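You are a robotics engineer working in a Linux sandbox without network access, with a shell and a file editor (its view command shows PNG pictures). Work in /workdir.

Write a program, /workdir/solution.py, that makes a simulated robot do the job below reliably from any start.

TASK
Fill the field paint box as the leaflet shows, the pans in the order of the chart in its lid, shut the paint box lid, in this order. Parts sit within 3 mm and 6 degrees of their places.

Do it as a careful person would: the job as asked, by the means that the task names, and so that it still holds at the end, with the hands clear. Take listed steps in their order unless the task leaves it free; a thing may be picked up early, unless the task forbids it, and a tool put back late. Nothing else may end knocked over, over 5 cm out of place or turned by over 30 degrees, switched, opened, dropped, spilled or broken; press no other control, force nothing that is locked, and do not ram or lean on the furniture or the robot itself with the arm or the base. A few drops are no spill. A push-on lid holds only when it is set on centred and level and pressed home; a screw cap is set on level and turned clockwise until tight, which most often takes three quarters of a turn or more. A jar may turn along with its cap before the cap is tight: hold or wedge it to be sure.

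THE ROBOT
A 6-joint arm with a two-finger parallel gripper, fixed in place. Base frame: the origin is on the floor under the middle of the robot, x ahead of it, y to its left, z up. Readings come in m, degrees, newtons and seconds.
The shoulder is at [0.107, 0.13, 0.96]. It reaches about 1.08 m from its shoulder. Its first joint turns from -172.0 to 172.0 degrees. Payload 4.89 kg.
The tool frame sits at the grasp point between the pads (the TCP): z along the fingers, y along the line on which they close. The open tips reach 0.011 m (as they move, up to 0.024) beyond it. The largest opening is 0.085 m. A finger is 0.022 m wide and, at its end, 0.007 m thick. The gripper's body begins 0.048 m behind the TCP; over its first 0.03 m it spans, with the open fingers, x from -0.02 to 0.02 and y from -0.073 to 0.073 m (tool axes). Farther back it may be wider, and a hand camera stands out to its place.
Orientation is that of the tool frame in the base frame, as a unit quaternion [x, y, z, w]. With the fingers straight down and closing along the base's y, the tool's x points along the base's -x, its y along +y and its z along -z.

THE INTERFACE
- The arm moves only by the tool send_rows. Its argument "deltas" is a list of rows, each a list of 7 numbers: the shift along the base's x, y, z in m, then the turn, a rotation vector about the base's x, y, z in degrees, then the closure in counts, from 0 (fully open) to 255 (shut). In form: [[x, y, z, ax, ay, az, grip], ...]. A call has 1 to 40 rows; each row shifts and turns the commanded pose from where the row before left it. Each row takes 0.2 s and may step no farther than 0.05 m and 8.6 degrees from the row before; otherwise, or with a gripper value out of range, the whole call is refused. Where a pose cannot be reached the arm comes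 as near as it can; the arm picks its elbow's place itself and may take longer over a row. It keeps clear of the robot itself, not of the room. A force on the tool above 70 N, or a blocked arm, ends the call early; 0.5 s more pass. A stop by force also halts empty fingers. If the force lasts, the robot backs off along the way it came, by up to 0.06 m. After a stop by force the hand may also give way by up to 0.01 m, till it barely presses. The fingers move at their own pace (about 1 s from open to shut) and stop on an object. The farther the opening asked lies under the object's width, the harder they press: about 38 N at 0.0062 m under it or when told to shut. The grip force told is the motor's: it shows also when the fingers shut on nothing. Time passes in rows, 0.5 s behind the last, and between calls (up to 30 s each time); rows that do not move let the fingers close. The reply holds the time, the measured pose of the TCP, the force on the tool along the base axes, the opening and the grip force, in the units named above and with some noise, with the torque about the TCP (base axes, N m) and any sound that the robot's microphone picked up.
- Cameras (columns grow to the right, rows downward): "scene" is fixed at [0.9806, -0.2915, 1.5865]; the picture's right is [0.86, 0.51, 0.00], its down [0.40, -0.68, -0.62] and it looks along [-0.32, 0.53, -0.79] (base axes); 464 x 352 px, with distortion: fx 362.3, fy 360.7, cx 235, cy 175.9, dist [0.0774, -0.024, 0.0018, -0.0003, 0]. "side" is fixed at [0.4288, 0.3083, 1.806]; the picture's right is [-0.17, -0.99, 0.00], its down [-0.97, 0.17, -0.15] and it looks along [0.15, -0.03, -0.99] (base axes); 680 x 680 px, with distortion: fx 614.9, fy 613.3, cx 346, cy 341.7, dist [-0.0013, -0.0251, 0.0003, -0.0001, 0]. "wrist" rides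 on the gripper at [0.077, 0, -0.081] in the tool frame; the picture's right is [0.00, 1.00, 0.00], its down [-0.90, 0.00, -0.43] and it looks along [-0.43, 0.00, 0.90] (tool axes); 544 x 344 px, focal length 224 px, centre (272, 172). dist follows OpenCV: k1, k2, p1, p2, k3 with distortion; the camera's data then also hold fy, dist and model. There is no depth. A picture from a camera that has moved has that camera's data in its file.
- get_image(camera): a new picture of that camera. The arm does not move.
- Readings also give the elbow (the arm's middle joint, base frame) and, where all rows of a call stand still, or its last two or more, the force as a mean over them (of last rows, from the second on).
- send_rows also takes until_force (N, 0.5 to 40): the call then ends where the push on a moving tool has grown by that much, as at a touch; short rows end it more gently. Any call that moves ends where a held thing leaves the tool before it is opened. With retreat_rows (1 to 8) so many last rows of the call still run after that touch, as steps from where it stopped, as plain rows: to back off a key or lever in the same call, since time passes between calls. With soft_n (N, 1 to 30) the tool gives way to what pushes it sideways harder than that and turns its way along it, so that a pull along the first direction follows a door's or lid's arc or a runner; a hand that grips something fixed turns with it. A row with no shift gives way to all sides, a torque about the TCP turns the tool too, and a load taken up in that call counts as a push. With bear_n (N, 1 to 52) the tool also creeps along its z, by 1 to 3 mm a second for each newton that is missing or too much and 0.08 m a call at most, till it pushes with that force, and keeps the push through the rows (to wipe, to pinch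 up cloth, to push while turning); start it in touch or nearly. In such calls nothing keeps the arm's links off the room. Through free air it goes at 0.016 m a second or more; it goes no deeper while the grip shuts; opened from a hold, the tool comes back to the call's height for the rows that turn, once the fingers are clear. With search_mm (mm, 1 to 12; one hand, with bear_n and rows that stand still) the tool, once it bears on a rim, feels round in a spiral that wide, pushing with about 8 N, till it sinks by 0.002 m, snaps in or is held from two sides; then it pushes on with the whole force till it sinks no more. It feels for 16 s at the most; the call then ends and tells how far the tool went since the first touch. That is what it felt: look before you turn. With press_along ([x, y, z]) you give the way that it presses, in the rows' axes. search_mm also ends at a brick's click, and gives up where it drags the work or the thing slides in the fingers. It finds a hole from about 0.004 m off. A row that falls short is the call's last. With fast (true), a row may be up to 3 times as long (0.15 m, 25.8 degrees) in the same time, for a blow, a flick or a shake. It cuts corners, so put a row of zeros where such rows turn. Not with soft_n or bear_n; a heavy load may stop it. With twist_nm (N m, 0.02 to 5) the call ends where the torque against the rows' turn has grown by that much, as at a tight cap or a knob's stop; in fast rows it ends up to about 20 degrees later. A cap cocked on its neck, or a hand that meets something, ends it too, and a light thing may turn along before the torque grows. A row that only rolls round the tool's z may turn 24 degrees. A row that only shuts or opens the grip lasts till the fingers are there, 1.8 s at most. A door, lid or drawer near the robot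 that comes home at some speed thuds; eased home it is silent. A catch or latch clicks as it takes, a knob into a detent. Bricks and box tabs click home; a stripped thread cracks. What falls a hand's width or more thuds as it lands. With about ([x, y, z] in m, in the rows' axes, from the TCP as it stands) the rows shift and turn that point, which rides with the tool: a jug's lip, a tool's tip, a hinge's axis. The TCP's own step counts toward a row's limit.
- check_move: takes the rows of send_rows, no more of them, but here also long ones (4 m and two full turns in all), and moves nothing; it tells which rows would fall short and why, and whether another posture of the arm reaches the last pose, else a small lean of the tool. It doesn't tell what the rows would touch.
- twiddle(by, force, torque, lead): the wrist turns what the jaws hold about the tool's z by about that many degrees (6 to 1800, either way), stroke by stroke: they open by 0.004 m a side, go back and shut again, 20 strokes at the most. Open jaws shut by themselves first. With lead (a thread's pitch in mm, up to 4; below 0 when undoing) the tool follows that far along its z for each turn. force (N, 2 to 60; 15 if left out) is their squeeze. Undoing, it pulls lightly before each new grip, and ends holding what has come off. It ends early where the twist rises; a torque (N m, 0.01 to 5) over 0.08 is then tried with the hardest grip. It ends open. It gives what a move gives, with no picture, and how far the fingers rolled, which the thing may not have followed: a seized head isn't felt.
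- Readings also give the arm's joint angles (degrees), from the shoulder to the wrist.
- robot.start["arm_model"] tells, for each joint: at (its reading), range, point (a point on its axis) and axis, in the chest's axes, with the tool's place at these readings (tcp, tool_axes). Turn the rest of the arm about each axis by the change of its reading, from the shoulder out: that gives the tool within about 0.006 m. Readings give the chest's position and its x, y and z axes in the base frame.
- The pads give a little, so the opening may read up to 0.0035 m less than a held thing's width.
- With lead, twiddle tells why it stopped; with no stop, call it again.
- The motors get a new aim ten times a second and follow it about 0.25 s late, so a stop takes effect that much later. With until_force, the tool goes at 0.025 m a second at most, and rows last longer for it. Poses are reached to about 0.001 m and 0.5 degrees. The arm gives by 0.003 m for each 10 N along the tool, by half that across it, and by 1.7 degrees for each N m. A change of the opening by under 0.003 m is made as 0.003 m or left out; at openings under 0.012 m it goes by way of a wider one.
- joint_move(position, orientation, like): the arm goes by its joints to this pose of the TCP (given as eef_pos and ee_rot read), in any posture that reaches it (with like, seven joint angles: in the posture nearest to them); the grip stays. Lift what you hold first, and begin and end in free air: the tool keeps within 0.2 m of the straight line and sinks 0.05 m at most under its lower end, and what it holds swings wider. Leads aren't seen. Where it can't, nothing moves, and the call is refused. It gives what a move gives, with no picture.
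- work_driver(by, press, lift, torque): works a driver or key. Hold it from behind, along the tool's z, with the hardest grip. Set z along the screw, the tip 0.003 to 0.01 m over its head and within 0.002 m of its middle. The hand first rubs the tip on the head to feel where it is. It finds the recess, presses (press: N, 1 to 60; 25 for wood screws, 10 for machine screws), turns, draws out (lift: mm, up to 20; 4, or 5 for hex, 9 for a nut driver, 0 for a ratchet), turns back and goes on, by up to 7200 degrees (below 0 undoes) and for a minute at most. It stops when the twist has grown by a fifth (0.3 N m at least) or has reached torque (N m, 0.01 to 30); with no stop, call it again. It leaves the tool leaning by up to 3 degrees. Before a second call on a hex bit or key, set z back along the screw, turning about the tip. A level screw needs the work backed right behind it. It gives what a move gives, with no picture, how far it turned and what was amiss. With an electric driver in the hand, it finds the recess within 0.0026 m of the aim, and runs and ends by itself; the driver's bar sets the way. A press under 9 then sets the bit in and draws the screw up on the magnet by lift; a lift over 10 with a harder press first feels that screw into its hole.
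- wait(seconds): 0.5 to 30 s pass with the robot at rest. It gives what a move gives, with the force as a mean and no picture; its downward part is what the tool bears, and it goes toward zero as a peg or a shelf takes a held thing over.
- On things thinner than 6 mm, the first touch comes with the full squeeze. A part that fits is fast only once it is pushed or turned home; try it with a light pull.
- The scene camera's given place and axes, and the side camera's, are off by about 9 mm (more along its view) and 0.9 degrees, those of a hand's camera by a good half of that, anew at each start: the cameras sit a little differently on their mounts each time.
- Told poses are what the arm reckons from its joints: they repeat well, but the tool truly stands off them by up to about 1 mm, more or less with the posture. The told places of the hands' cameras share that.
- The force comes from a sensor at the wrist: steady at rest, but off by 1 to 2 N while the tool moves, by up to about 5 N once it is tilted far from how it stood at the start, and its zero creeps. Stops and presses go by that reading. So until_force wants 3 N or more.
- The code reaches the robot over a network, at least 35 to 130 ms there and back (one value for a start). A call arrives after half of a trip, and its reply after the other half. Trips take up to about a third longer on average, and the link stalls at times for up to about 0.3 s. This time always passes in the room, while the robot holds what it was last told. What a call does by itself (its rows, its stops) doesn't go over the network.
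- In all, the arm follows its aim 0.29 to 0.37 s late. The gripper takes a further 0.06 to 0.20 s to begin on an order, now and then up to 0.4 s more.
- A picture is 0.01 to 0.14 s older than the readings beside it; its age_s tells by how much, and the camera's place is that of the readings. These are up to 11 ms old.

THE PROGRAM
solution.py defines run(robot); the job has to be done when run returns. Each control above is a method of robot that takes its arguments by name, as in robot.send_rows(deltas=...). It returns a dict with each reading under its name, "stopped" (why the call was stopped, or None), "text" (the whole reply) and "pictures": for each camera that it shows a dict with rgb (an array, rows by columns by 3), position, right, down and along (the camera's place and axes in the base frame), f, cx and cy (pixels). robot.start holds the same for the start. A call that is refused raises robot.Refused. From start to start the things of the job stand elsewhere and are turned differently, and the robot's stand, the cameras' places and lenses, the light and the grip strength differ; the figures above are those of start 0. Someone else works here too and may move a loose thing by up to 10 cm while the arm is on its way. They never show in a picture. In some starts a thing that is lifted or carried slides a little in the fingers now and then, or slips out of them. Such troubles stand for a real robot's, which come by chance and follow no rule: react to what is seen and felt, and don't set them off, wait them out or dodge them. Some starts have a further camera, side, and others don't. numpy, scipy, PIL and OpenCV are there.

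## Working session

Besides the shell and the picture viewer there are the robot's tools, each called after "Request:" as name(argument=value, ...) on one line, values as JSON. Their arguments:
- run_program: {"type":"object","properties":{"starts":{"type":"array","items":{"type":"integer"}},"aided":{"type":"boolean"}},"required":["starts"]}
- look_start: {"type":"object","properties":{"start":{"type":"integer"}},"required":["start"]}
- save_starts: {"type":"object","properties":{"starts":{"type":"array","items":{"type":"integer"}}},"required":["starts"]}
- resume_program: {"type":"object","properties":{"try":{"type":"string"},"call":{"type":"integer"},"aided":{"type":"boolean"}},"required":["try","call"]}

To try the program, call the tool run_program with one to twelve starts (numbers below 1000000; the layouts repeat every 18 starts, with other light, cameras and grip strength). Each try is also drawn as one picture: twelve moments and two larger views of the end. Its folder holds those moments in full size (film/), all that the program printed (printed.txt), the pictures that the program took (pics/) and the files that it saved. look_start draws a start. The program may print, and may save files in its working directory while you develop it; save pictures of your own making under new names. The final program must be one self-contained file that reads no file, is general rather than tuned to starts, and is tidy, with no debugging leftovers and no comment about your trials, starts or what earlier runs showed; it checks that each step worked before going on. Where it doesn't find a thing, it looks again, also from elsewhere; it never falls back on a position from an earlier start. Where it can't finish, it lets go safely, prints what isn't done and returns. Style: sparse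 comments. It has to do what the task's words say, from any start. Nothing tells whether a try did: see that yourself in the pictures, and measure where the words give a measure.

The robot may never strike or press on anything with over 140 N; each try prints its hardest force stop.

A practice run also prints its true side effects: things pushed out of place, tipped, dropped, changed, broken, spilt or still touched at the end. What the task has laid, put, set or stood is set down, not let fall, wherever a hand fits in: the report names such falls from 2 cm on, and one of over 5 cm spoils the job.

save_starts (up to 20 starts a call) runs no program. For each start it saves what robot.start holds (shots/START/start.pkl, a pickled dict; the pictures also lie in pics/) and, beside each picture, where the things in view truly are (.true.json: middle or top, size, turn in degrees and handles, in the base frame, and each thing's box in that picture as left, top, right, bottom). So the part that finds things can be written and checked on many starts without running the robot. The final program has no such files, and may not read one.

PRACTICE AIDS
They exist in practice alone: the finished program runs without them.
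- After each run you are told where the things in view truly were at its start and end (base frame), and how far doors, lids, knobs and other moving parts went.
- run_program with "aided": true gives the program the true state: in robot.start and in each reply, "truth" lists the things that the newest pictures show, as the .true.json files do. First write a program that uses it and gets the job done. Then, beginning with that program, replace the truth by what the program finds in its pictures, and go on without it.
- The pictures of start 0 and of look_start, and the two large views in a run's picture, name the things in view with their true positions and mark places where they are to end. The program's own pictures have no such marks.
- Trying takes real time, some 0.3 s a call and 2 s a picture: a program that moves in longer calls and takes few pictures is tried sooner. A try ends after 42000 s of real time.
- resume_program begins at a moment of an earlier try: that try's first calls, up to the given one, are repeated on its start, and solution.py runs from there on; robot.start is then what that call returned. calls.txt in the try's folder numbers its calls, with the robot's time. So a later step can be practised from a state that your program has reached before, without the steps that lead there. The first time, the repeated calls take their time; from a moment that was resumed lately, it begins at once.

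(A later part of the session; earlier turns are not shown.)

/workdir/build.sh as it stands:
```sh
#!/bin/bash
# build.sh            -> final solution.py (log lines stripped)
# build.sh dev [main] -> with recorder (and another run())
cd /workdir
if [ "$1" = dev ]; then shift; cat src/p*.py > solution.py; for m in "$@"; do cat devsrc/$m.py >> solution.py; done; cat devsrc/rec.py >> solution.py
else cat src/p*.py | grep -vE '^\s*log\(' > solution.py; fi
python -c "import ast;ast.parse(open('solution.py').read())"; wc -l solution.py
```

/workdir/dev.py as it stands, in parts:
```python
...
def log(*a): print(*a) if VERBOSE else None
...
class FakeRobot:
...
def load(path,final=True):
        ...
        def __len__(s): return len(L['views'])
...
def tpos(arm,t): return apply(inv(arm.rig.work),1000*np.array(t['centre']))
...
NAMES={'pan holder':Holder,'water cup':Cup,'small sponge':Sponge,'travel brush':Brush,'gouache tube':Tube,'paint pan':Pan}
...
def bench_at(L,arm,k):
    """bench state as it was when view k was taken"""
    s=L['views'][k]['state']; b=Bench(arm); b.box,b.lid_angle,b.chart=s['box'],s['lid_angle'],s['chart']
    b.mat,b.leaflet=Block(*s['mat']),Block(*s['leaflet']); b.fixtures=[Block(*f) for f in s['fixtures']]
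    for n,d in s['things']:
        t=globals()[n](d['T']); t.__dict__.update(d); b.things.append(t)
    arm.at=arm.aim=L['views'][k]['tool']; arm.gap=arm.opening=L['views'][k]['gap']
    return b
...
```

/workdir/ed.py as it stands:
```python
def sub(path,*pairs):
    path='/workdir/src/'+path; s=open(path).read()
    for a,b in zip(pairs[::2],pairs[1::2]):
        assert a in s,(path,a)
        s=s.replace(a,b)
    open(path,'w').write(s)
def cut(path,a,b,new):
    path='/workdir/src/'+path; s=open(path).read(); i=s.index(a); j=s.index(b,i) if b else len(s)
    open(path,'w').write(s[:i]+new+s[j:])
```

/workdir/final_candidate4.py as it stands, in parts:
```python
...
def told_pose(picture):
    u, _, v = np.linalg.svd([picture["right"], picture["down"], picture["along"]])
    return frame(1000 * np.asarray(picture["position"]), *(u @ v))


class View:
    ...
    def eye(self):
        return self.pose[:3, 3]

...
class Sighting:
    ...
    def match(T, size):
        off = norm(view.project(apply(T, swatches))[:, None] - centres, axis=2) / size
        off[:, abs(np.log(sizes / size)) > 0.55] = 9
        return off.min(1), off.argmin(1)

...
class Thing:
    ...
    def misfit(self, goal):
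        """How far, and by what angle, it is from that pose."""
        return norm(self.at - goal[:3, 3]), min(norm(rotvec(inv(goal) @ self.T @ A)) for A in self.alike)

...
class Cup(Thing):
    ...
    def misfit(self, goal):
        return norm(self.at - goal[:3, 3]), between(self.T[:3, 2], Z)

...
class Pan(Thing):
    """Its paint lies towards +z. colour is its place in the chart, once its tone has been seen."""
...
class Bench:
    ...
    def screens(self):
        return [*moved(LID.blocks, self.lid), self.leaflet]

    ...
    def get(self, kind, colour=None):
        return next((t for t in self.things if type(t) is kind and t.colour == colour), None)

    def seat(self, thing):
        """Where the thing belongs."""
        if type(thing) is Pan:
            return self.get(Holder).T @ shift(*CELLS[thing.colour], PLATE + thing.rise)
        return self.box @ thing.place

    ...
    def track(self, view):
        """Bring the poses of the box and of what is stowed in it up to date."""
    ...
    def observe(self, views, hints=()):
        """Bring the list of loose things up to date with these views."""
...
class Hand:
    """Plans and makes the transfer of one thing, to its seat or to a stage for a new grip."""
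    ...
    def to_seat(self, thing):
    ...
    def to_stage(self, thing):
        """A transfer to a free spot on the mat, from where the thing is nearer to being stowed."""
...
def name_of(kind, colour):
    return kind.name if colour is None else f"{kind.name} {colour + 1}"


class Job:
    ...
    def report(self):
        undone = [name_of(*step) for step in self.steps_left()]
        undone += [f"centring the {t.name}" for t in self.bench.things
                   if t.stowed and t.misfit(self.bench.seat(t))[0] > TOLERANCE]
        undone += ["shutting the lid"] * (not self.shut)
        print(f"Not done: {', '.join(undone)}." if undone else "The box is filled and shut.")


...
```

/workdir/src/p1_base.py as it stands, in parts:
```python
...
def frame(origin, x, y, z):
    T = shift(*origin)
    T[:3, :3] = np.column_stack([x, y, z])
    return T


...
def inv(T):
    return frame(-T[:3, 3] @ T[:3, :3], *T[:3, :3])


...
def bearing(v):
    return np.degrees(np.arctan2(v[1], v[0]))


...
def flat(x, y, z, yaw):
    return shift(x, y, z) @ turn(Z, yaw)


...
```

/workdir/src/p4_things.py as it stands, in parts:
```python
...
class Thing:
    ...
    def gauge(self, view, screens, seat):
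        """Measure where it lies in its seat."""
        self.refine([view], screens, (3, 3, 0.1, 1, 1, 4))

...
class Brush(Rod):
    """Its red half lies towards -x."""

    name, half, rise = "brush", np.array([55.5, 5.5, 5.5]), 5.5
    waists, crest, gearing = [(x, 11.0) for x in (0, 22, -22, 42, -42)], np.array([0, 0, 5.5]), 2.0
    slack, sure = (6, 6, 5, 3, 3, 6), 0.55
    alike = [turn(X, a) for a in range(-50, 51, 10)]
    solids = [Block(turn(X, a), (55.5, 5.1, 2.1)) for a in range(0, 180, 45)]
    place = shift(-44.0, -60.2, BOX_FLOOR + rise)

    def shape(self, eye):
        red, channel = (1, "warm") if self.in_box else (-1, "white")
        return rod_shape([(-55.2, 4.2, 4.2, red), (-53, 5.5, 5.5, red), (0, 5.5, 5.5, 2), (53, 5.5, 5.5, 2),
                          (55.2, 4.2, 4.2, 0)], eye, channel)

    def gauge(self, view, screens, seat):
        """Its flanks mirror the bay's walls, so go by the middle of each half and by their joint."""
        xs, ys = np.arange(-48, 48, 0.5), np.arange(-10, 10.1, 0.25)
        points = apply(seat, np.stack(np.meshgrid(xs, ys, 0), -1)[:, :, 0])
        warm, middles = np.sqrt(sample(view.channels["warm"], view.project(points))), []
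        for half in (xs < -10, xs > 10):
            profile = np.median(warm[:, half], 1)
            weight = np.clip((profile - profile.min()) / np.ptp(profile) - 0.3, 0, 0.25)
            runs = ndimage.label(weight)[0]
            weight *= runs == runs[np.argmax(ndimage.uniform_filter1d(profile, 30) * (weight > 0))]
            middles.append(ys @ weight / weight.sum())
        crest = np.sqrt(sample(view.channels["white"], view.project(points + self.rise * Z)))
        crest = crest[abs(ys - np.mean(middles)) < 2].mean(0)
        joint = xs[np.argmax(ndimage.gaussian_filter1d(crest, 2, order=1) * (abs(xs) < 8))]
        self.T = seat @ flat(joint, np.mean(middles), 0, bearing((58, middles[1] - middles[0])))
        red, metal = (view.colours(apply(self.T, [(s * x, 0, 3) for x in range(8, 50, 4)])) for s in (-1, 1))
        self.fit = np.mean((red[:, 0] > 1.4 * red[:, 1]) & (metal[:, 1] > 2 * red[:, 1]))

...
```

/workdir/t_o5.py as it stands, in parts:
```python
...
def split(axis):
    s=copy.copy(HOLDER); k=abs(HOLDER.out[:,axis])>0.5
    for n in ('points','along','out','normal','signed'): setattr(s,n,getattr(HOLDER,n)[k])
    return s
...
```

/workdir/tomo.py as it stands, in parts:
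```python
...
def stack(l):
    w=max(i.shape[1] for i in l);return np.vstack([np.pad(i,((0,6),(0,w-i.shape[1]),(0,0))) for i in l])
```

View /workdir/v/a.png

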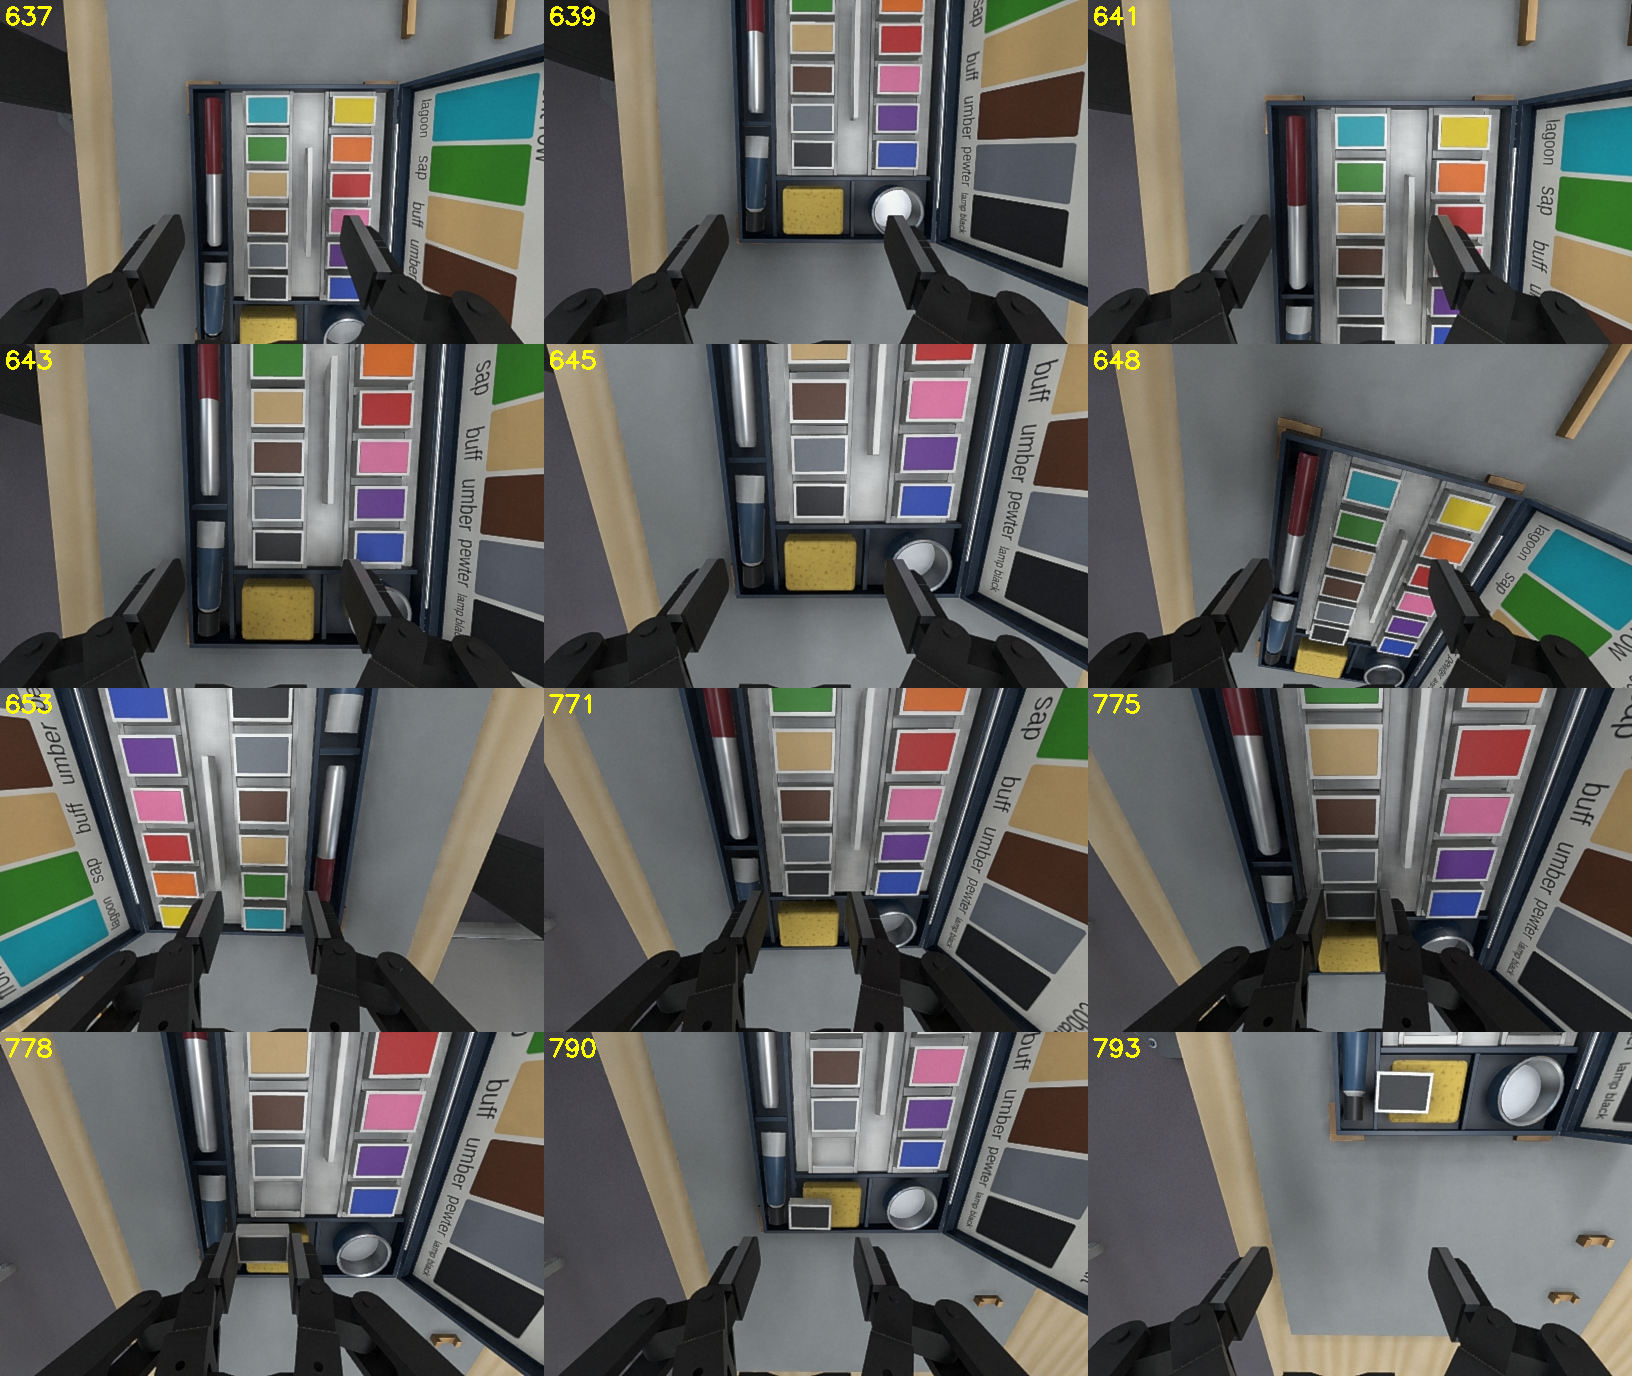

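```bash
cd /workdir; grep -n "^def inv" -A8 src/p1_base.py; grep -n "^def attitude" -A5 src/p1_base.py; grep -n "^def rotvec" -A5 src/p1_base.py; grep -n "^def twist" -A5 src/p1_base.py; grep -n "^def turn" -A8 src/p1_base.py; cat > t_o9.py <<'EOF'
from dev import *
L,arm,V=load('033_start1019')
b=bench_at(L,arm,113); h=b.get(Holder)
for t in b.things:
    if type(t) is Pan and t.in_box: t.stowed=True
p=b.get(Pan,0); out=[]
for n in range(48):
    b.track(V[(112,113)[n%2]])
    if n%4==3: out.append(f"{n+1}: {abs(h.T[:3,:3]@h.T[:3,:3].T-np.eye(3)).max():.0e} seat12 {b.seat(Pan(np.eye(4)) if 0 else p)[:2,3].round(1)} misfit {p.misfit(b.seat(p))[0]:.1f}")
print('\n'.join(out))
EOF
timeout 500 python t_o9.py; grep -n "inv(" src/*.py | grep -E "\.(T|box|hold|bias|work|mount|aim|at)\b *(,[^=]*)?= " | cut -c1-190
```

```text
54:def inv(T):
55-    return frame(-T[:3, 3] @ T[:3, :3], *T[:3, :3])
56-
57-
58-def attitude(T):
59-    return frame((0, 0, 0), *T[:3, :3].T)
60-
61-
62-def apply(T, points):
58:def attitude(T):
59-    return frame((0, 0, 0), *T[:3, :3].T)
60-
61-
62-def apply(T, points):
63-    return np.asarray(points, float) @ T[:3, :3].T + T[:3, 3]
70:def rotvec(T):
71-    return Rotation.from_matrix(T[:3, :3]).as_rotvec(degrees=True)
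72-
73-
74-def bearing(v):
75-    return np.degrees(np.arctan2(v[1], v[0]))
50:def twist(v):
51-    return shift(*v[:3]) @ turn(v[3:6])
52-
53-
54-def inv(T):
55-    return frame(-T[:3, 3] @ T[:3, :3], *T[:3, :3])
38:def turn(axis, degrees=1.0):
39-    T = np.eye(4)
40-    T[:3, :3] = cv2.Rodrigues(np.radians(degrees) * np.asarray(axis, float))[0]
41-    return T
42-
43-
44-def frame(origin, x, y, z):
45-    T = shift(*origin)
46-    T[:3, :3] = np.column_stack([x, y, z])
src/p4_things.py:67:                self.T = pivot @ twist(x) @ inv(pivot) @ T
src/p8_hand.py:216:        self.bias = np.eye(4) if seen is None else inv(seen) @ self.holdTraceback (most recent call last):
  File "/workdir/t_o9.py", line 9, in <module>
    if n%4==3: out.append(f"{n+1}: {abs(h.T[:3,:3]@h.T[:3,:3].T-np.eye(3)).max():.0e} seat12 {b.seat(Pan(np.eye(4)) if 0 else p)[:2,3].round(1)} misfit {p.misfit(b.seat(p))[0]:.1f}")
                                                                                                                                                         ~~~~~~~~^^^^^^^^^^^
  File "/workdir/src/p4_things.py", line 85, in misfit
    return norm(self.at - goal[:3, 3]), min(norm(rotvec(inv(goal) @ self.T @ A)) for A in self.alike)
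                                        ~~~^^^^^^^^^^^^^^^^^^^^^^^^^^^^^^^^^^^^^^^^^^^^^^^^^^^^^^^^^^
  File "/workdir/src/p4_things.py", line 85, in <genexpr>
    return norm(self.at - goal[:3, 3]), min(norm(rotvec(inv(goal) @ self.T @ A)) for A in self.alike)
                                                 ~~~~~~^^^^^^^^^^^^^^^^^^^^^^^^
  File "/workdir/src/p1_base.py", line 71, in rotvec
    return Rotation.from_matrix(T[:3, :3]).as_rotvec(degrees=True)
           ~~~~~~~~~~~~~~~~~~~~^^^^^^^^^^^
  File "scipy/spatial/transform/_rotation.pyx", line 1143, in scipy.spatial.transform._rotation.Rotation.from_matrix
ValueError: Non-positive determinant (left-handed or null coordinate frame) in rotation matrix 0: [[ 3.96e+11 -8.78e+13  2.44e+13]
 [-5.90e+13  1.31e+16 -3.64e+15]
 [ 1.65e+13 -3.65e+15  1.01e+15]].
```

```bash
cd /workdir; sed -n 1,30p src/p1_base.py; python - <<'EOF'
import glob,re,numpy as np
rows={'brush':[], 'paint tube':[]}
for f in sorted(glob.glob('/workdir/runs/0[23]*/log.txt')+glob.glob('/workdir/runs/01[78]*/log.txt')):
    cur=None; seq={}
    for l in open(f):
        m=re.search(r'plan (brush|paint tube|\w+ ?\w*) ',l)
        if m: cur=m[1] if m[1] in rows else ('brush' if 'plan brush' in l else None)
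        if 'CHECK' in l or ' final ' in l: cur=None
        m=re.search(r'verify ([\d.]+) \[(\S+) (\S+) (\S+)\]',l)
        if m and cur: seq.setdefault(cur,[]).append((float(m[2]),float(m[3])))
    for k,v in seq.items(): rows[k].append((*v[0],*v[-1],len(v)))
np.set_printoptions(precision=2,suppress=True,linewidth=170)
for k,v in rows.items():
    v=np.array(v); print(k,len(v),'median',np.median(v,0),'std',v.std(0)); print(np.sort(v[:,0]))
EOF
```

```text
"""Fill the field paint box as its leaflet shows, then shut the lid.

Lengths are in mm and angles in degrees. The work frame lies under the middle
of the box, on the mat: x to the right, y towards the hinge, z up.
"""
import collections
import contextlib
import copy
import heapq
import itertools

import cv2
import numpy as np
from scipy import ndimage
from scipy.optimize import least_squares
from scipy.spatial.transform import Rotation

X, Y, Z = np.eye(3)
norm = np.linalg.norm


class Trouble(Exception):
    """A step did not work out."""


class NotFound(Trouble):
    """A thing does not show anywhere."""


# ---------------------------------------------------------------- geometry
brush 37 median [0.5 0.5 0.5 0.4 1. ] std [0.8  0.88 0.62 0.59 0.83]
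[-1.  -1.  -1.  -0.5 -0.5 -0.5 -0.   0.   0.  -0.  -0.  -0.   0.   0.5  0.5  0.5  0.5  0.5  0.5  0.5  0.5  0.5  0.5  0.5  1.   1.   1.   1.   1.   1.   1.5  1.5  1.5
  1.5  2.   2.   2. ]
paint tube 36 median [0.  0.1 0.1 0.1 1. ] std [1.03 0.61 0.52 0.47 1.19]
[-3.3 -2.7 -1.7 -1.7 -1.6 -1.6 -1.5 -1.5 -1.2 -1.2 -1.1 -0.6 -0.4 -0.3 -0.3 -0.2 -0.2 -0.1  0.1  0.1  0.2  0.2  0.2  0.2  0.3  0.3  0.3  0.3  0.3  0.4  0.5  0.6  0.6
  0.7  0.9  1.3]
```

```bash
cd /workdir; python - <<'EOF'
from ed import sub,cut
sub('p1_base.py','''def inv(T):
    return frame(-T[:3, 3] @ T[:3, :3], *T[:3, :3])


''','','''norm = np.linalg.norm
''','','''import numpy as np
''','''import numpy as np
from numpy.linalg import inv, norm
''')
sub('p4_things.py','''    name, half, rise = "brush", np.array([55.5, 5.5, 5.5]), 5.5
''','''    name, half, rise, lead = "brush", np.array([55.5, 5.5, 5.5]), 5.5, -0.5
''')
EOF
timeout 400 python t_o9.py | tail -4; ls runs/034_start1041 runs/034_start1041/film | head -30
cat > t_br.py <<'EOF'
import glob,json,os,sys,cv2,numpy as np
def R_(a): c,s=np.cos(np.radians(a)),np.sin(np.radians(a)); return np.array([[c,-s],[s,c]])
ims=[]
for run,hx,hy,a in [('034_start1041',401,585,-45),('034_start1033',613,514,-45),('034_start1034',507,691,-45),('034_start1042',507,620,-45)]:
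    R=R_(a); o=np.array([hx,hy])+R@[235.4,-119.9]; best=None
    for f in sorted(glob.glob(f'/workdir/runs/{run}/pics/*_wrist.json'),key=lambda f:int(os.path.basename(f).split('_')[0])):
        j=json.load(open(f)); p=1000*np.array(j['position']); al=np.array(j['along']); t=p+al*(765-p[2])/al[2]; w=R.T@(t[:2]-o)
        if abs(w[0]+44)<15 and abs(w[1]+60)<12 and p[2]-751>145: best=f,j
    f,j=best; im=cv2.imread(f.replace('.json','.png')); print(f)
    xs,ys=np.meshgrid(np.arange(-120,32,1/8),np.arange(-38,-84,-1/8)); P=np.stack([xs,ys],-1)@R.T+o
    P=np.concatenate([P,np.full(xs.shape+(1,),751+10.0)],-1)-1000*np.array(j['position'])
    z=P@j['along']; u=P@j['right']/z*j['f']+j['cx']; v=P@j['down']/z*j['f']+j['cy']
    g=cv2.remap(im,np.float32(u),np.float32(v),cv2.INTER_CUBIC); ims.append(np.uint8(255*(g/255.)**0.55))
cv2.imwrite('v/a.png',np.vstack(ims))
EOF
python t_br.py
```

```text
36: 2e-15 seat12 [-88.6  43.4] misfit 2.3
40: 2e-15 seat12 [-88.6  43.4] misfit 2.3
44: 3e-15 seat12 [-88.6  43.4] misfit 2.3
48: 3e-15 seat12 [-88.6  43.4] misfit 2.3
runs/034_start1041:
calls.txt
film
film.png
pics
printed.txt
solution.py

runs/034_start1041/film:
00_0s.png
01_35s.png
02_89s.png
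03_128s.png
04_183s.png
05_263s.png
06_364s.png
07_503s.png
08_694s.png
09_813s.png
10_957s.png
11_1107s.png
/workdir/runs/034_start1041/pics/567_wrist.json
/workdir/runs/034_start1033/pics/567_wrist.json
/workdir/runs/034_start1034/pics/589_wrist.json
/workdir/runs/034_start1042/pics/600_wrist.json
```

View /workdir/v/a.png

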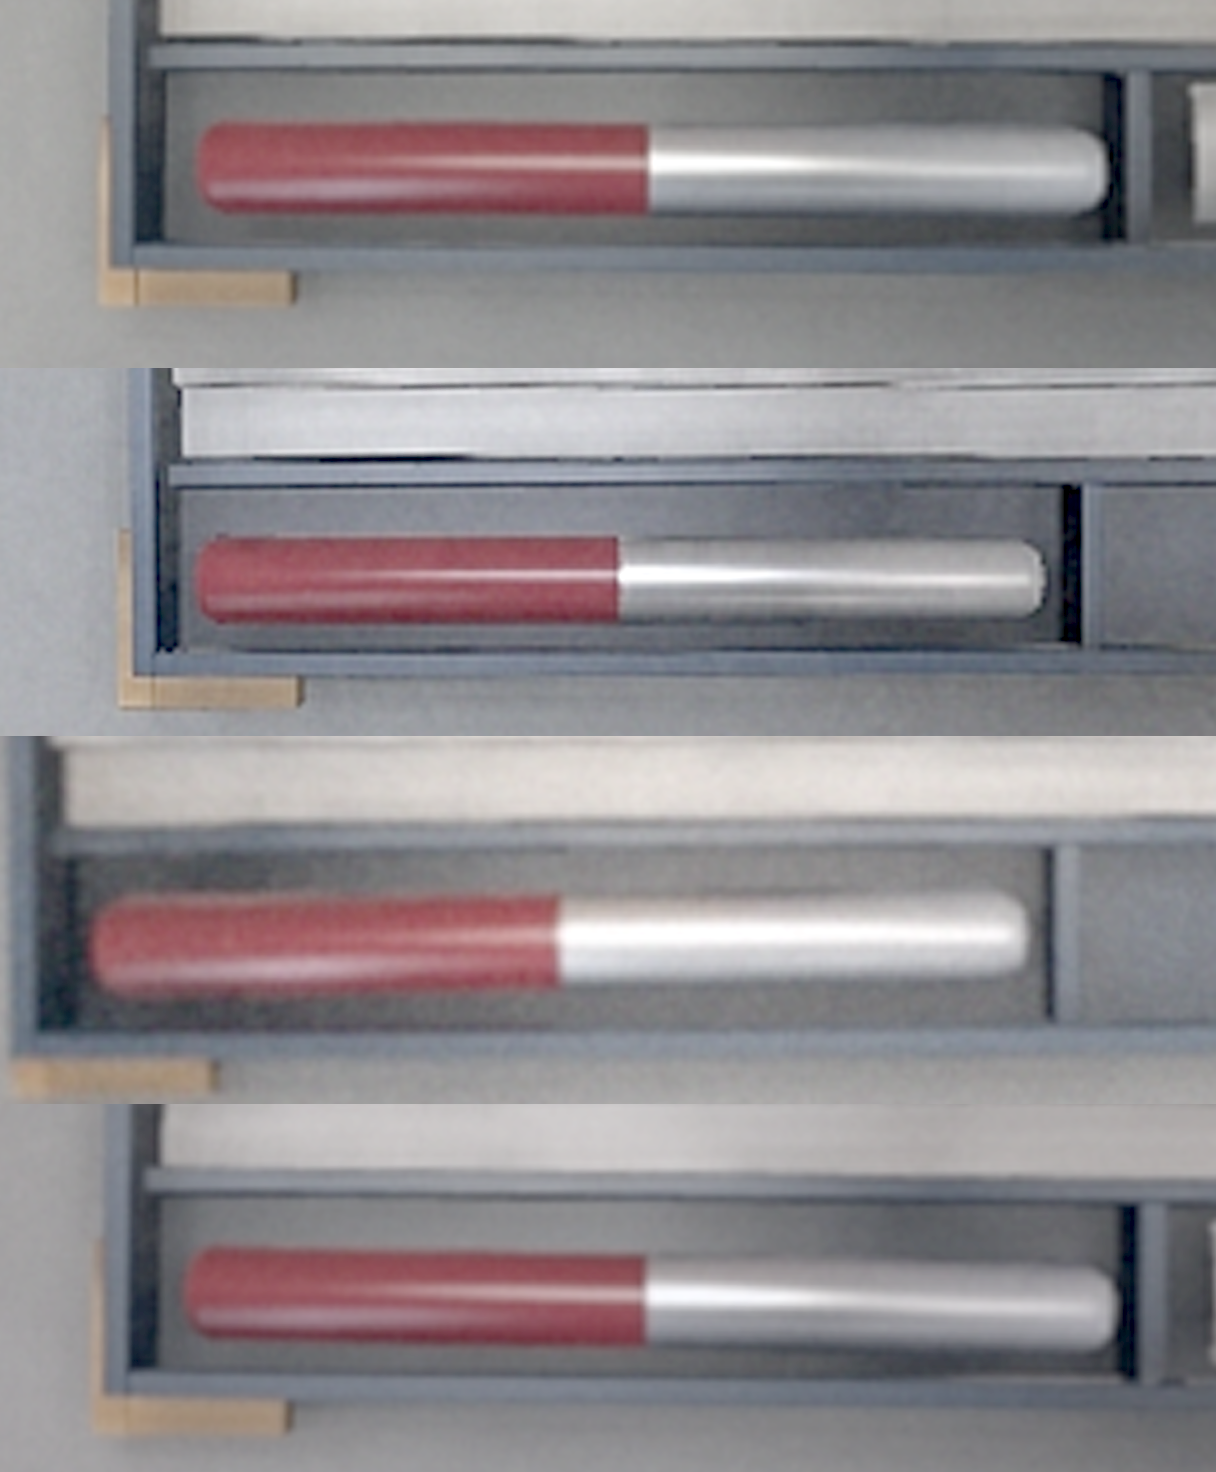

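```bash
cd /workdir; cat > t_br.py <<'EOF'
import glob,json,os,sys,cv2,numpy as np
def R_(a): c,s=np.cos(np.radians(a)),np.sin(np.radians(a)); return np.array([[c,-s],[s,c]])
ims=[]
for run,hx,hy,a in [('034_start1041',401,585,-45),('034_start1042',507,620,-45)]:
    R=R_(a); o=np.array([hx,hy])+R@[235.4,-119.9]
    for f in sorted(glob.glob(f'/workdir/runs/{run}/pics/*_wrist.json'),key=lambda f:int(os.path.basename(f).split('_')[0])):
        j=json.load(open(f)); p=1000*np.array(j['position']); al=np.array(j['along']); t=p+al*(765-p[2])/al[2]; w=R.T@(t[:2]-o)
        if not(abs(w[0]+44)<15 and abs(w[1]+60)<12 and p[2]-751>145): continue
        im=cv2.imread(f.replace('.json','.png'))
        xs,ys=np.meshgrid(np.arange(-120,32,1/6),np.arange(-40,-82,-1/6)); P=np.stack([xs,ys],-1)@R.T+o
        P=np.concatenate([P,np.full(xs.shape+(1,),751+10.0)],-1)-1000*np.array(j['position'])
        z=P@j['along']; u=P@j['right']/z*j['f']+j['cx']; v=P@j['down']/z*j['f']+j['cy']
        g=cv2.remap(im,np.float32(u),np.float32(v),cv2.INTER_CUBIC); g=np.uint8(255*(g/255.)**0.55)
        cv2.putText(g,run[-4:]+' '+os.path.basename(f)[:3],(300,245),0,0.7,(0,255,255),2); ims.append(g)
while len(ims)%2: ims.append(0*ims[0])
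cv2.imwrite('v/a.png',np.vstack([np.hstack(ims[i:i+2]) for i in range(0,len(ims),2)])); print(len(ims))
EOF
python t_br.py; python - <<'EOF'
import glob,re
for f in sorted(glob.glob('/workdir/runs/0[23]*/log.txt')):
    cur=False; last=None
    for l in open(f):
        if re.search(r'(==|plan) brush',l): cur=True
        elif re.search(r'(==|plan) ',l): cur=False
        m=re.search(r'verify [\d.]+ (\[.*?\])',l)
        if m and cur: last=m[1]
        m=re.search(r'final brush None [\d.]+ (\[.*?\])',l)
        if m and last: print(f.split('/')[-2],last,'->',m[1]); break
EOF
```

```text
8
020_start19 [1.0 -1.5 0.0] -> [1.0 -3.4 0.0]
020_start24 [-0.0 1.1 -0.0] -> [0.5 -0.1 0.0]
020_start26 [1.0 0.2 0.0] -> [1.5 -0.6 0.0]
020_start35 [0.0 0.7 -0.0] -> [-0.0 -0.2 0.0]
021_start19 [0.5 -0.8 0.0] -> [0.5 -3.7 0.0]
021_start21 [-1.0 0.8 -0.0] -> [-1.0 0.2 -0.0]
021_start24 [0.5 0.4 -0.0] -> [0.5 -0.3 0.0]
021_start29 [1.0 0.6 -0.0] -> [0.5 -0.3 0.0]
022_start23 [1.0 0.8 -0.0] -> [1.0 0.1 0.0]
022_start25 [-1.5 0.3 -0.0] -> [-1.5 -0.3 0.0]
022_start27 [-0.5 0.2 -0.0] -> [-0.5 -0.4 0.0]
022_start28 [1.0 0.4 0.0] -> [1.5 -1.0 0.0]
022_start30 [0.5 0.2 0.0] -> [0.5 -0.8 0.0]
022_start32 [0.5 0.2 -0.0] -> [1.0 -0.6 0.0]
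022_start34 [0.0 0.4 -0.0] -> [-0.0 0.0 -0.0]
022_start39 [0.5 -0.0 0.0] -> [0.5 -0.7 0.0]
023_start39 [-0.5 0.6 -0.0] -> [-0.0 -0.5 0.0]
024_start20 [0.5 0.4 -0.0] -> [0.5 -0.8 0.0]
024_start23 [0.5 0.6 -0.0] -> [1.0 -0.4 0.0]
024_start31 [1.0 -0.3 0.0] -> [1.0 -0.7 0.0]
024_start57 [-0.0 -0.3 0.0] -> [0.0 -0.4 0.0]
026_start1009 [0.0 -0.9 0.0] -> [0.0 -2.6 0.0]
026_start1012 [0.0 1.1 -0.0] -> [-0.0 0.6 -0.0]
027_start1009 [-0.5 1.2 -0.0] -> [-1.0 0.5 -0.0]
027_start1012 [1.0 -0.6 0.0] -> [1.0 -1.8 0.0]
033_start1019 [1.0 -0.7 0.0] -> [1.0 -2.3 0.0]
033_start1026 [0.5 0.5 -0.0] -> [1.0 -0.7 0.0]
```

View /workdir/v/a.png

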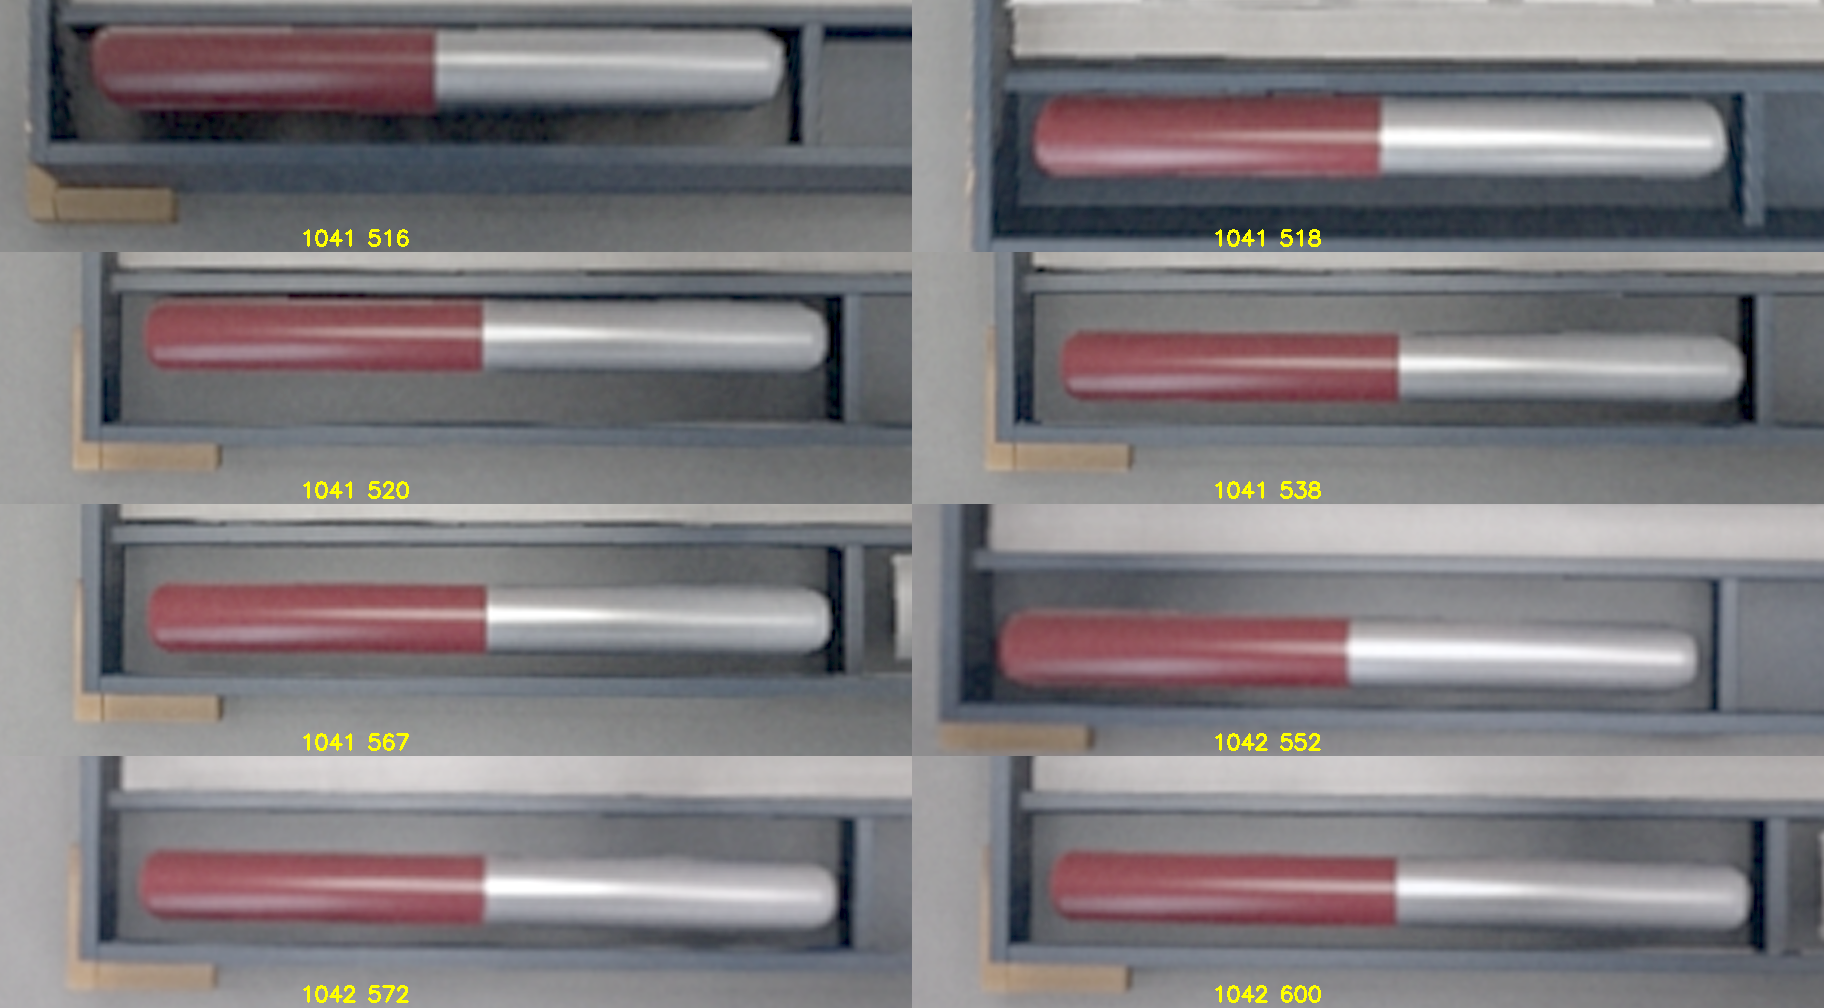

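```bash
cd /workdir; cat > t_g.py <<'EOF'
from dev import *
import sys,gc
rows=[]
for d in sorted(glob.glob('runs/02[0-7]_*/log.pkl')+glob.glob('runs/033_*/log.pkl')+glob.glob('runs/018_*/log.pkl')):
    r=d.split('/')[1]; L,arm,V=load(r)
    kf=[int(m[2]) for l in L['lines'] if (m:=re.match(r'c(\d+) v(\d+) final',l))]
    if not kf: continue
    k=kf[0]; s=L['views'][k-1]['state']
    tr=L['calls'][L['views'][k-1]['call']][2].get('truth',[])+L['calls'][L['views'][k]['call']][2].get('truth',[])
    def err(n,dd):
        c=[tpos(arm,u) for u in tr if NAMES.get(u['name']) is globals()[n]]
        return min((p-dd['T'][:3,3] for p in c),key=norm)[:2] if c else np.full(2,np.nan)
    E={}
    for n,dd in s['things']: E.setdefault(n,[]).append(err(n,dd))
    ref=np.nanmedian(E['Pan'],0)
    rows.append([E[n][0]-ref if n in E else np.full(2,np.nan) for n in ('Brush','Tube','Sponge','Cup')])
    del L,arm,V; gc.collect()
R=np.array(rows); print(len(R))
for i,n in enumerate(('Brush','Tube','Sponge','Cup')): print(n,'median',np.nanmedian(R[:,i],0),'mad',1.48*np.nanmedian(abs(R[:,i]-np.nanmedian(R[:,i],0)),0),'max',np.nanmax(abs(R[:,i]),0))
EOF
timeout 550 python t_g.py 2>&1 | tail -6
```

```text
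  for i,n in enumerate(('Brush','Tube','Sponge','Cup')): print(n,'median',np.nanmedian(R[:,i],0),'mad',1.48*np.nanmedian(abs(R[:,i]-np.nanmedian(R[:,i],0)),0),'max',np.nanmax(abs(R[:,i]),0))
34
Brush median [-0.12 -0.53] mad [0.47 0.39] max [1.41 2.07]
Tube median [-0.47 -0.14] mad [0.4  0.44] max [1.17 0.99]
Sponge median [-0.42  0.14] mad [0.45 0.5 ] max [1.82 5.62]
Cup median [nan nan] mad [nan nan] max [nan nan]
```

```bash
cd /workdir; python - <<'EOF'
from ed import sub
sub('p4_things.py','''np.array([55.5, 5.5, 5.5]), 5.5, -0.5
''','''np.array([55.5, 5.5, 5.5]), 5.5, -0.7
''','''    slack, sure = (6, 6, 5, 3, 3, 6), 0.55
''','''    slack, sure, glare = (6, 6, 5, 3, 3, 6), 0.55, np.array([-0.3, 0.5])
''','''        self.T = seat @ flat(joint, np.mean(middles), 0, bearing((58, middles[1] - middles[0])))
''','''        self.T = seat @ flat(*(joint, np.mean(middles)) - self.glare, 0, bearing((58, middles[1] - middles[0])))
''','''    """Its red half lies towards -x."""
''','''    """Its red half lies towards -x. glare is how far its sheen shifts where it seems to be."""
''')
EOF
grep -n "frame(" src/*.py | cut -c1-170; sed -n '/^def swing/,/^$/p;/^def unit/,/^$/p' src/p1_base.py; cat > t_g2.py <<'EOF'
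from dev import *
L,arm,V=load('033_start1019'); b=bench_at(L,arm,152); t=b.get(Brush); b.track(V[151]); t.gauge(V[151],b.screens(),b.seat(t)); print(t.at-b.seat(t)[:3,3],t.fit)
b=bench_at(L,arm,23); h=Hand(b); p=b.get(Pan,1); t0=time.time(); print(h.to_seat(p) is not None,h.to_stage(p) is not None,round(time.time()-t0,1))
b=bench_at(L,arm,17); b.things=[]; t0=time.time(); b.observe(V[8:17]); print(len(b.things),round(time.time()-t0,1))
EOF
timeout 300 python t_g2.py
```

```text
src/p1_base.py:44:def frame(origin, x, y, z):
src/p1_base.py:55:    return frame((0, 0, 0), *T[:3, :3].T)
src/p2_parts.py:146:            Block(frame((heel + knuckle) * side / 2, X, np.cross(bar, X), bar),
src/p3_vision.py:21:    return frame(1000 * np.asarray(picture["position"]), *(u @ v))
src/p4_find.py:167:                    yield 0.15 + abs(s[0] - 1), frame(centre, x, y, np.cross(x, y))
src/p4_things.py:63:            cameras, pivot = [inv(v.pose) for v in views], frame(self.at, *axes[:3, :3].T)
src/p4_things.py:335:    faces = [frame(PAN_HALF * n, u, np.cross(n, u), n) for n, u in ((Z, X), (-Z, X), (X, Z), (-X, Z), (Y, Z), (-Y, Z))]
src/p5_arm.py:4:DOWN = frame((0, 0, 0), -X, Y, -Z)
src/p5_arm.py:18:    return frame(1000 * np.asarray(reply["eef_pos"]), *Rotation.from_quat(reply["ee_rot"]).as_matrix().T)
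src/p5_arm.py:26:        chest = frame(1000 * np.asarray(start["chest position"]), *start["chest axes"])
src/p6_plan.py:38:                vias = [frame(p, *turning[min(int(k * len(turning)), len(turning) - 1), :3, :3].T) if k
src/p6_plan.py:39:                        else frame(p, *a[:3, :3].T) for p, k in zip(places[1:-1], parts)]
src/p6_plan.py:42:                vias = [frame(p, *a[:3, :3].T) for p in places[1:-1]]
src/p6_plan.py:43:                vias += [frame(p, *b[:3, :3].T) for p in places[-2:-1]]
def unit(v):
    return v / (norm(v, axis=-1, keepdims=True) + 1e-12)

def swing(a, b):
    """The shortest turn that takes direction a to b."""
    return turn(unit(np.cross(a, b)), between(a, b))

[ 1.3  -1.18  0.  ] 1.0
True True 1.7
17 14.7
```

```bash
cd /workdir; sed -n 148,170p src/p4_find.py; sed -n 20,34p src/p5_arm.py; cat > t_g3.py <<'EOF'
from dev import *
L,arm,V=load('033_start1019'); b=bench_at(L,arm,17)
print(sorted((t.name[-4:],t.colour if t.colour is not None else -1) for t in b.things).__len__(), len(L['views'][17]['state']['things']))
EOF
timeout 100 python t_g3.py
```

```text
    corners = view.on_level(quad, z)
    centre = corners.mean(0)
    ray, distance = unit(centre - view.eye), norm(centre - view.eye)
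    rays = view.rays(quad)
    square_on = rays * (distance / (rays @ ray))[:, None]
    for k in (0, 1):
        axes = np.roll([(-1, 1, 1, -1), (-1, -1, 1, 1)], k, 1) / 4
        sides, level = axes @ square_on, axes @ corners
        grow = (1 + 0.7 * distance / view.focal / norm(sides, axis=1)) / half
        sides, level = sides * grow[:, None], level * grow[:, None]
        misfit = abs(np.linalg.svd(level, compute_uv=False) - 1).max()
        if misfit < 0.22:
            yield misfit, flat(*centre, bearing(level[1]) - 90)
        u, s, _ = np.linalg.svd(sides)
        if 0.82 < s[0] < 1.18 and s[1] > 0.4 * s[0] and misfit > 0.05:
            for sign in (-1, 1):
                x, y = unit(sides / s[0] + sign * np.sqrt(1 - (s[1] / s[0]) ** 2) * u[:, 1:] * ray)
                y *= -np.sign(np.cross(x, y) @ ray)
                if 10 < between(np.cross(x, y), Z) < 58:
                    yield 0.15 + abs(s[0] - 1), frame(centre, x, y, np.cross(x, y))


def find(kind, views, screens, levels, masked, known, hints, plausible):

class Kinematics:
    """The arm's links, for its elbow-up posture."""

    def __init__(self, start):
        model = start["arm_model"]
        chest = frame(1000 * np.asarray(start["chest position"]), *start["chest axes"])
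        points, tcp = apply(chest, 1000 * np.array(model["point"])), apply(chest, 1000 * np.array(model["tcp"]))
        across, pointing = chest[:3, :3] @ model["axis"][1], chest[:3, :3] @ model["tool_axes"][2]
        self.hand = (tcp - points[5]) @ pointing
        wrist = tcp - self.hand * pointing
        self.shoulder = np.r_[points[0, :2], points[1, 2]]
        self.aside = (wrist - self.shoulder) @ across
        chain = np.diff([points[1], points[3], points[4], wrist], axis=0)
        self.upper, self.fore, self.neck = norm(np.cross(chain, across), axis=1)
17 17
```

```bash
cd /workdir; python - <<'EOF'
from ed import sub
sub('p9_job.py','''f"centring the {t.name}" for t in self.bench.things''','''f"centring the {name_of(type(t), t.colour)}" for t in self.bench.things''')
EOF
./build.sh; awk 'length>120' solution.py | wc -l; python -c "
import importlib.util as u; s=u.spec_from_file_location('s','solution.py'); m=u.module_from_spec(s); s.loader.exec_module(m); print(m.name_of(m.Pan,0), m.name_of(m.Cup,None))"; diff final_candidate4.py solution.py; cp solution.py final_candidate5.py
```

```text
2334 solution.py
0
paint pan 1 water cup
13a14
> from numpy.linalg import inv, norm
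19d19
< norm = np.linalg.norm
54,57d53
< def inv(T):
<     return frame(-T[:3, 3] @ T[:3, :3], *T[:3, :3])
< 
< 
958c954
<     """Its red half lies towards -x."""
---
>     """Its red half lies towards -x. glare is how far its sheen shifts where it seems to be."""
960c956
<     name, half, rise = "brush", np.array([55.5, 5.5, 5.5]), 5.5
---
>     name, half, rise, lead = "brush", np.array([55.5, 5.5, 5.5]), 5.5, -0.7
962c958
<     slack, sure = (6, 6, 5, 3, 3, 6), 0.55
---
>     slack, sure, glare = (6, 6, 5, 3, 3, 6), 0.55, np.array([-0.3, 0.5])
986c982
<         self.T = seat @ flat(joint, np.mean(middles), 0, bearing((58, middles[1] - middles[0])))
---
>         self.T = seat @ flat(*(joint, np.mean(middles)) - self.glare, 0, bearing((58, middles[1] - middles[0])))
2325c2321
<         undone += [f"centring the {t.name}" for t in self.bench.things
---
>         undone += [f"centring the {name_of(type(t), t.colour)}" for t in self.bench.things
```

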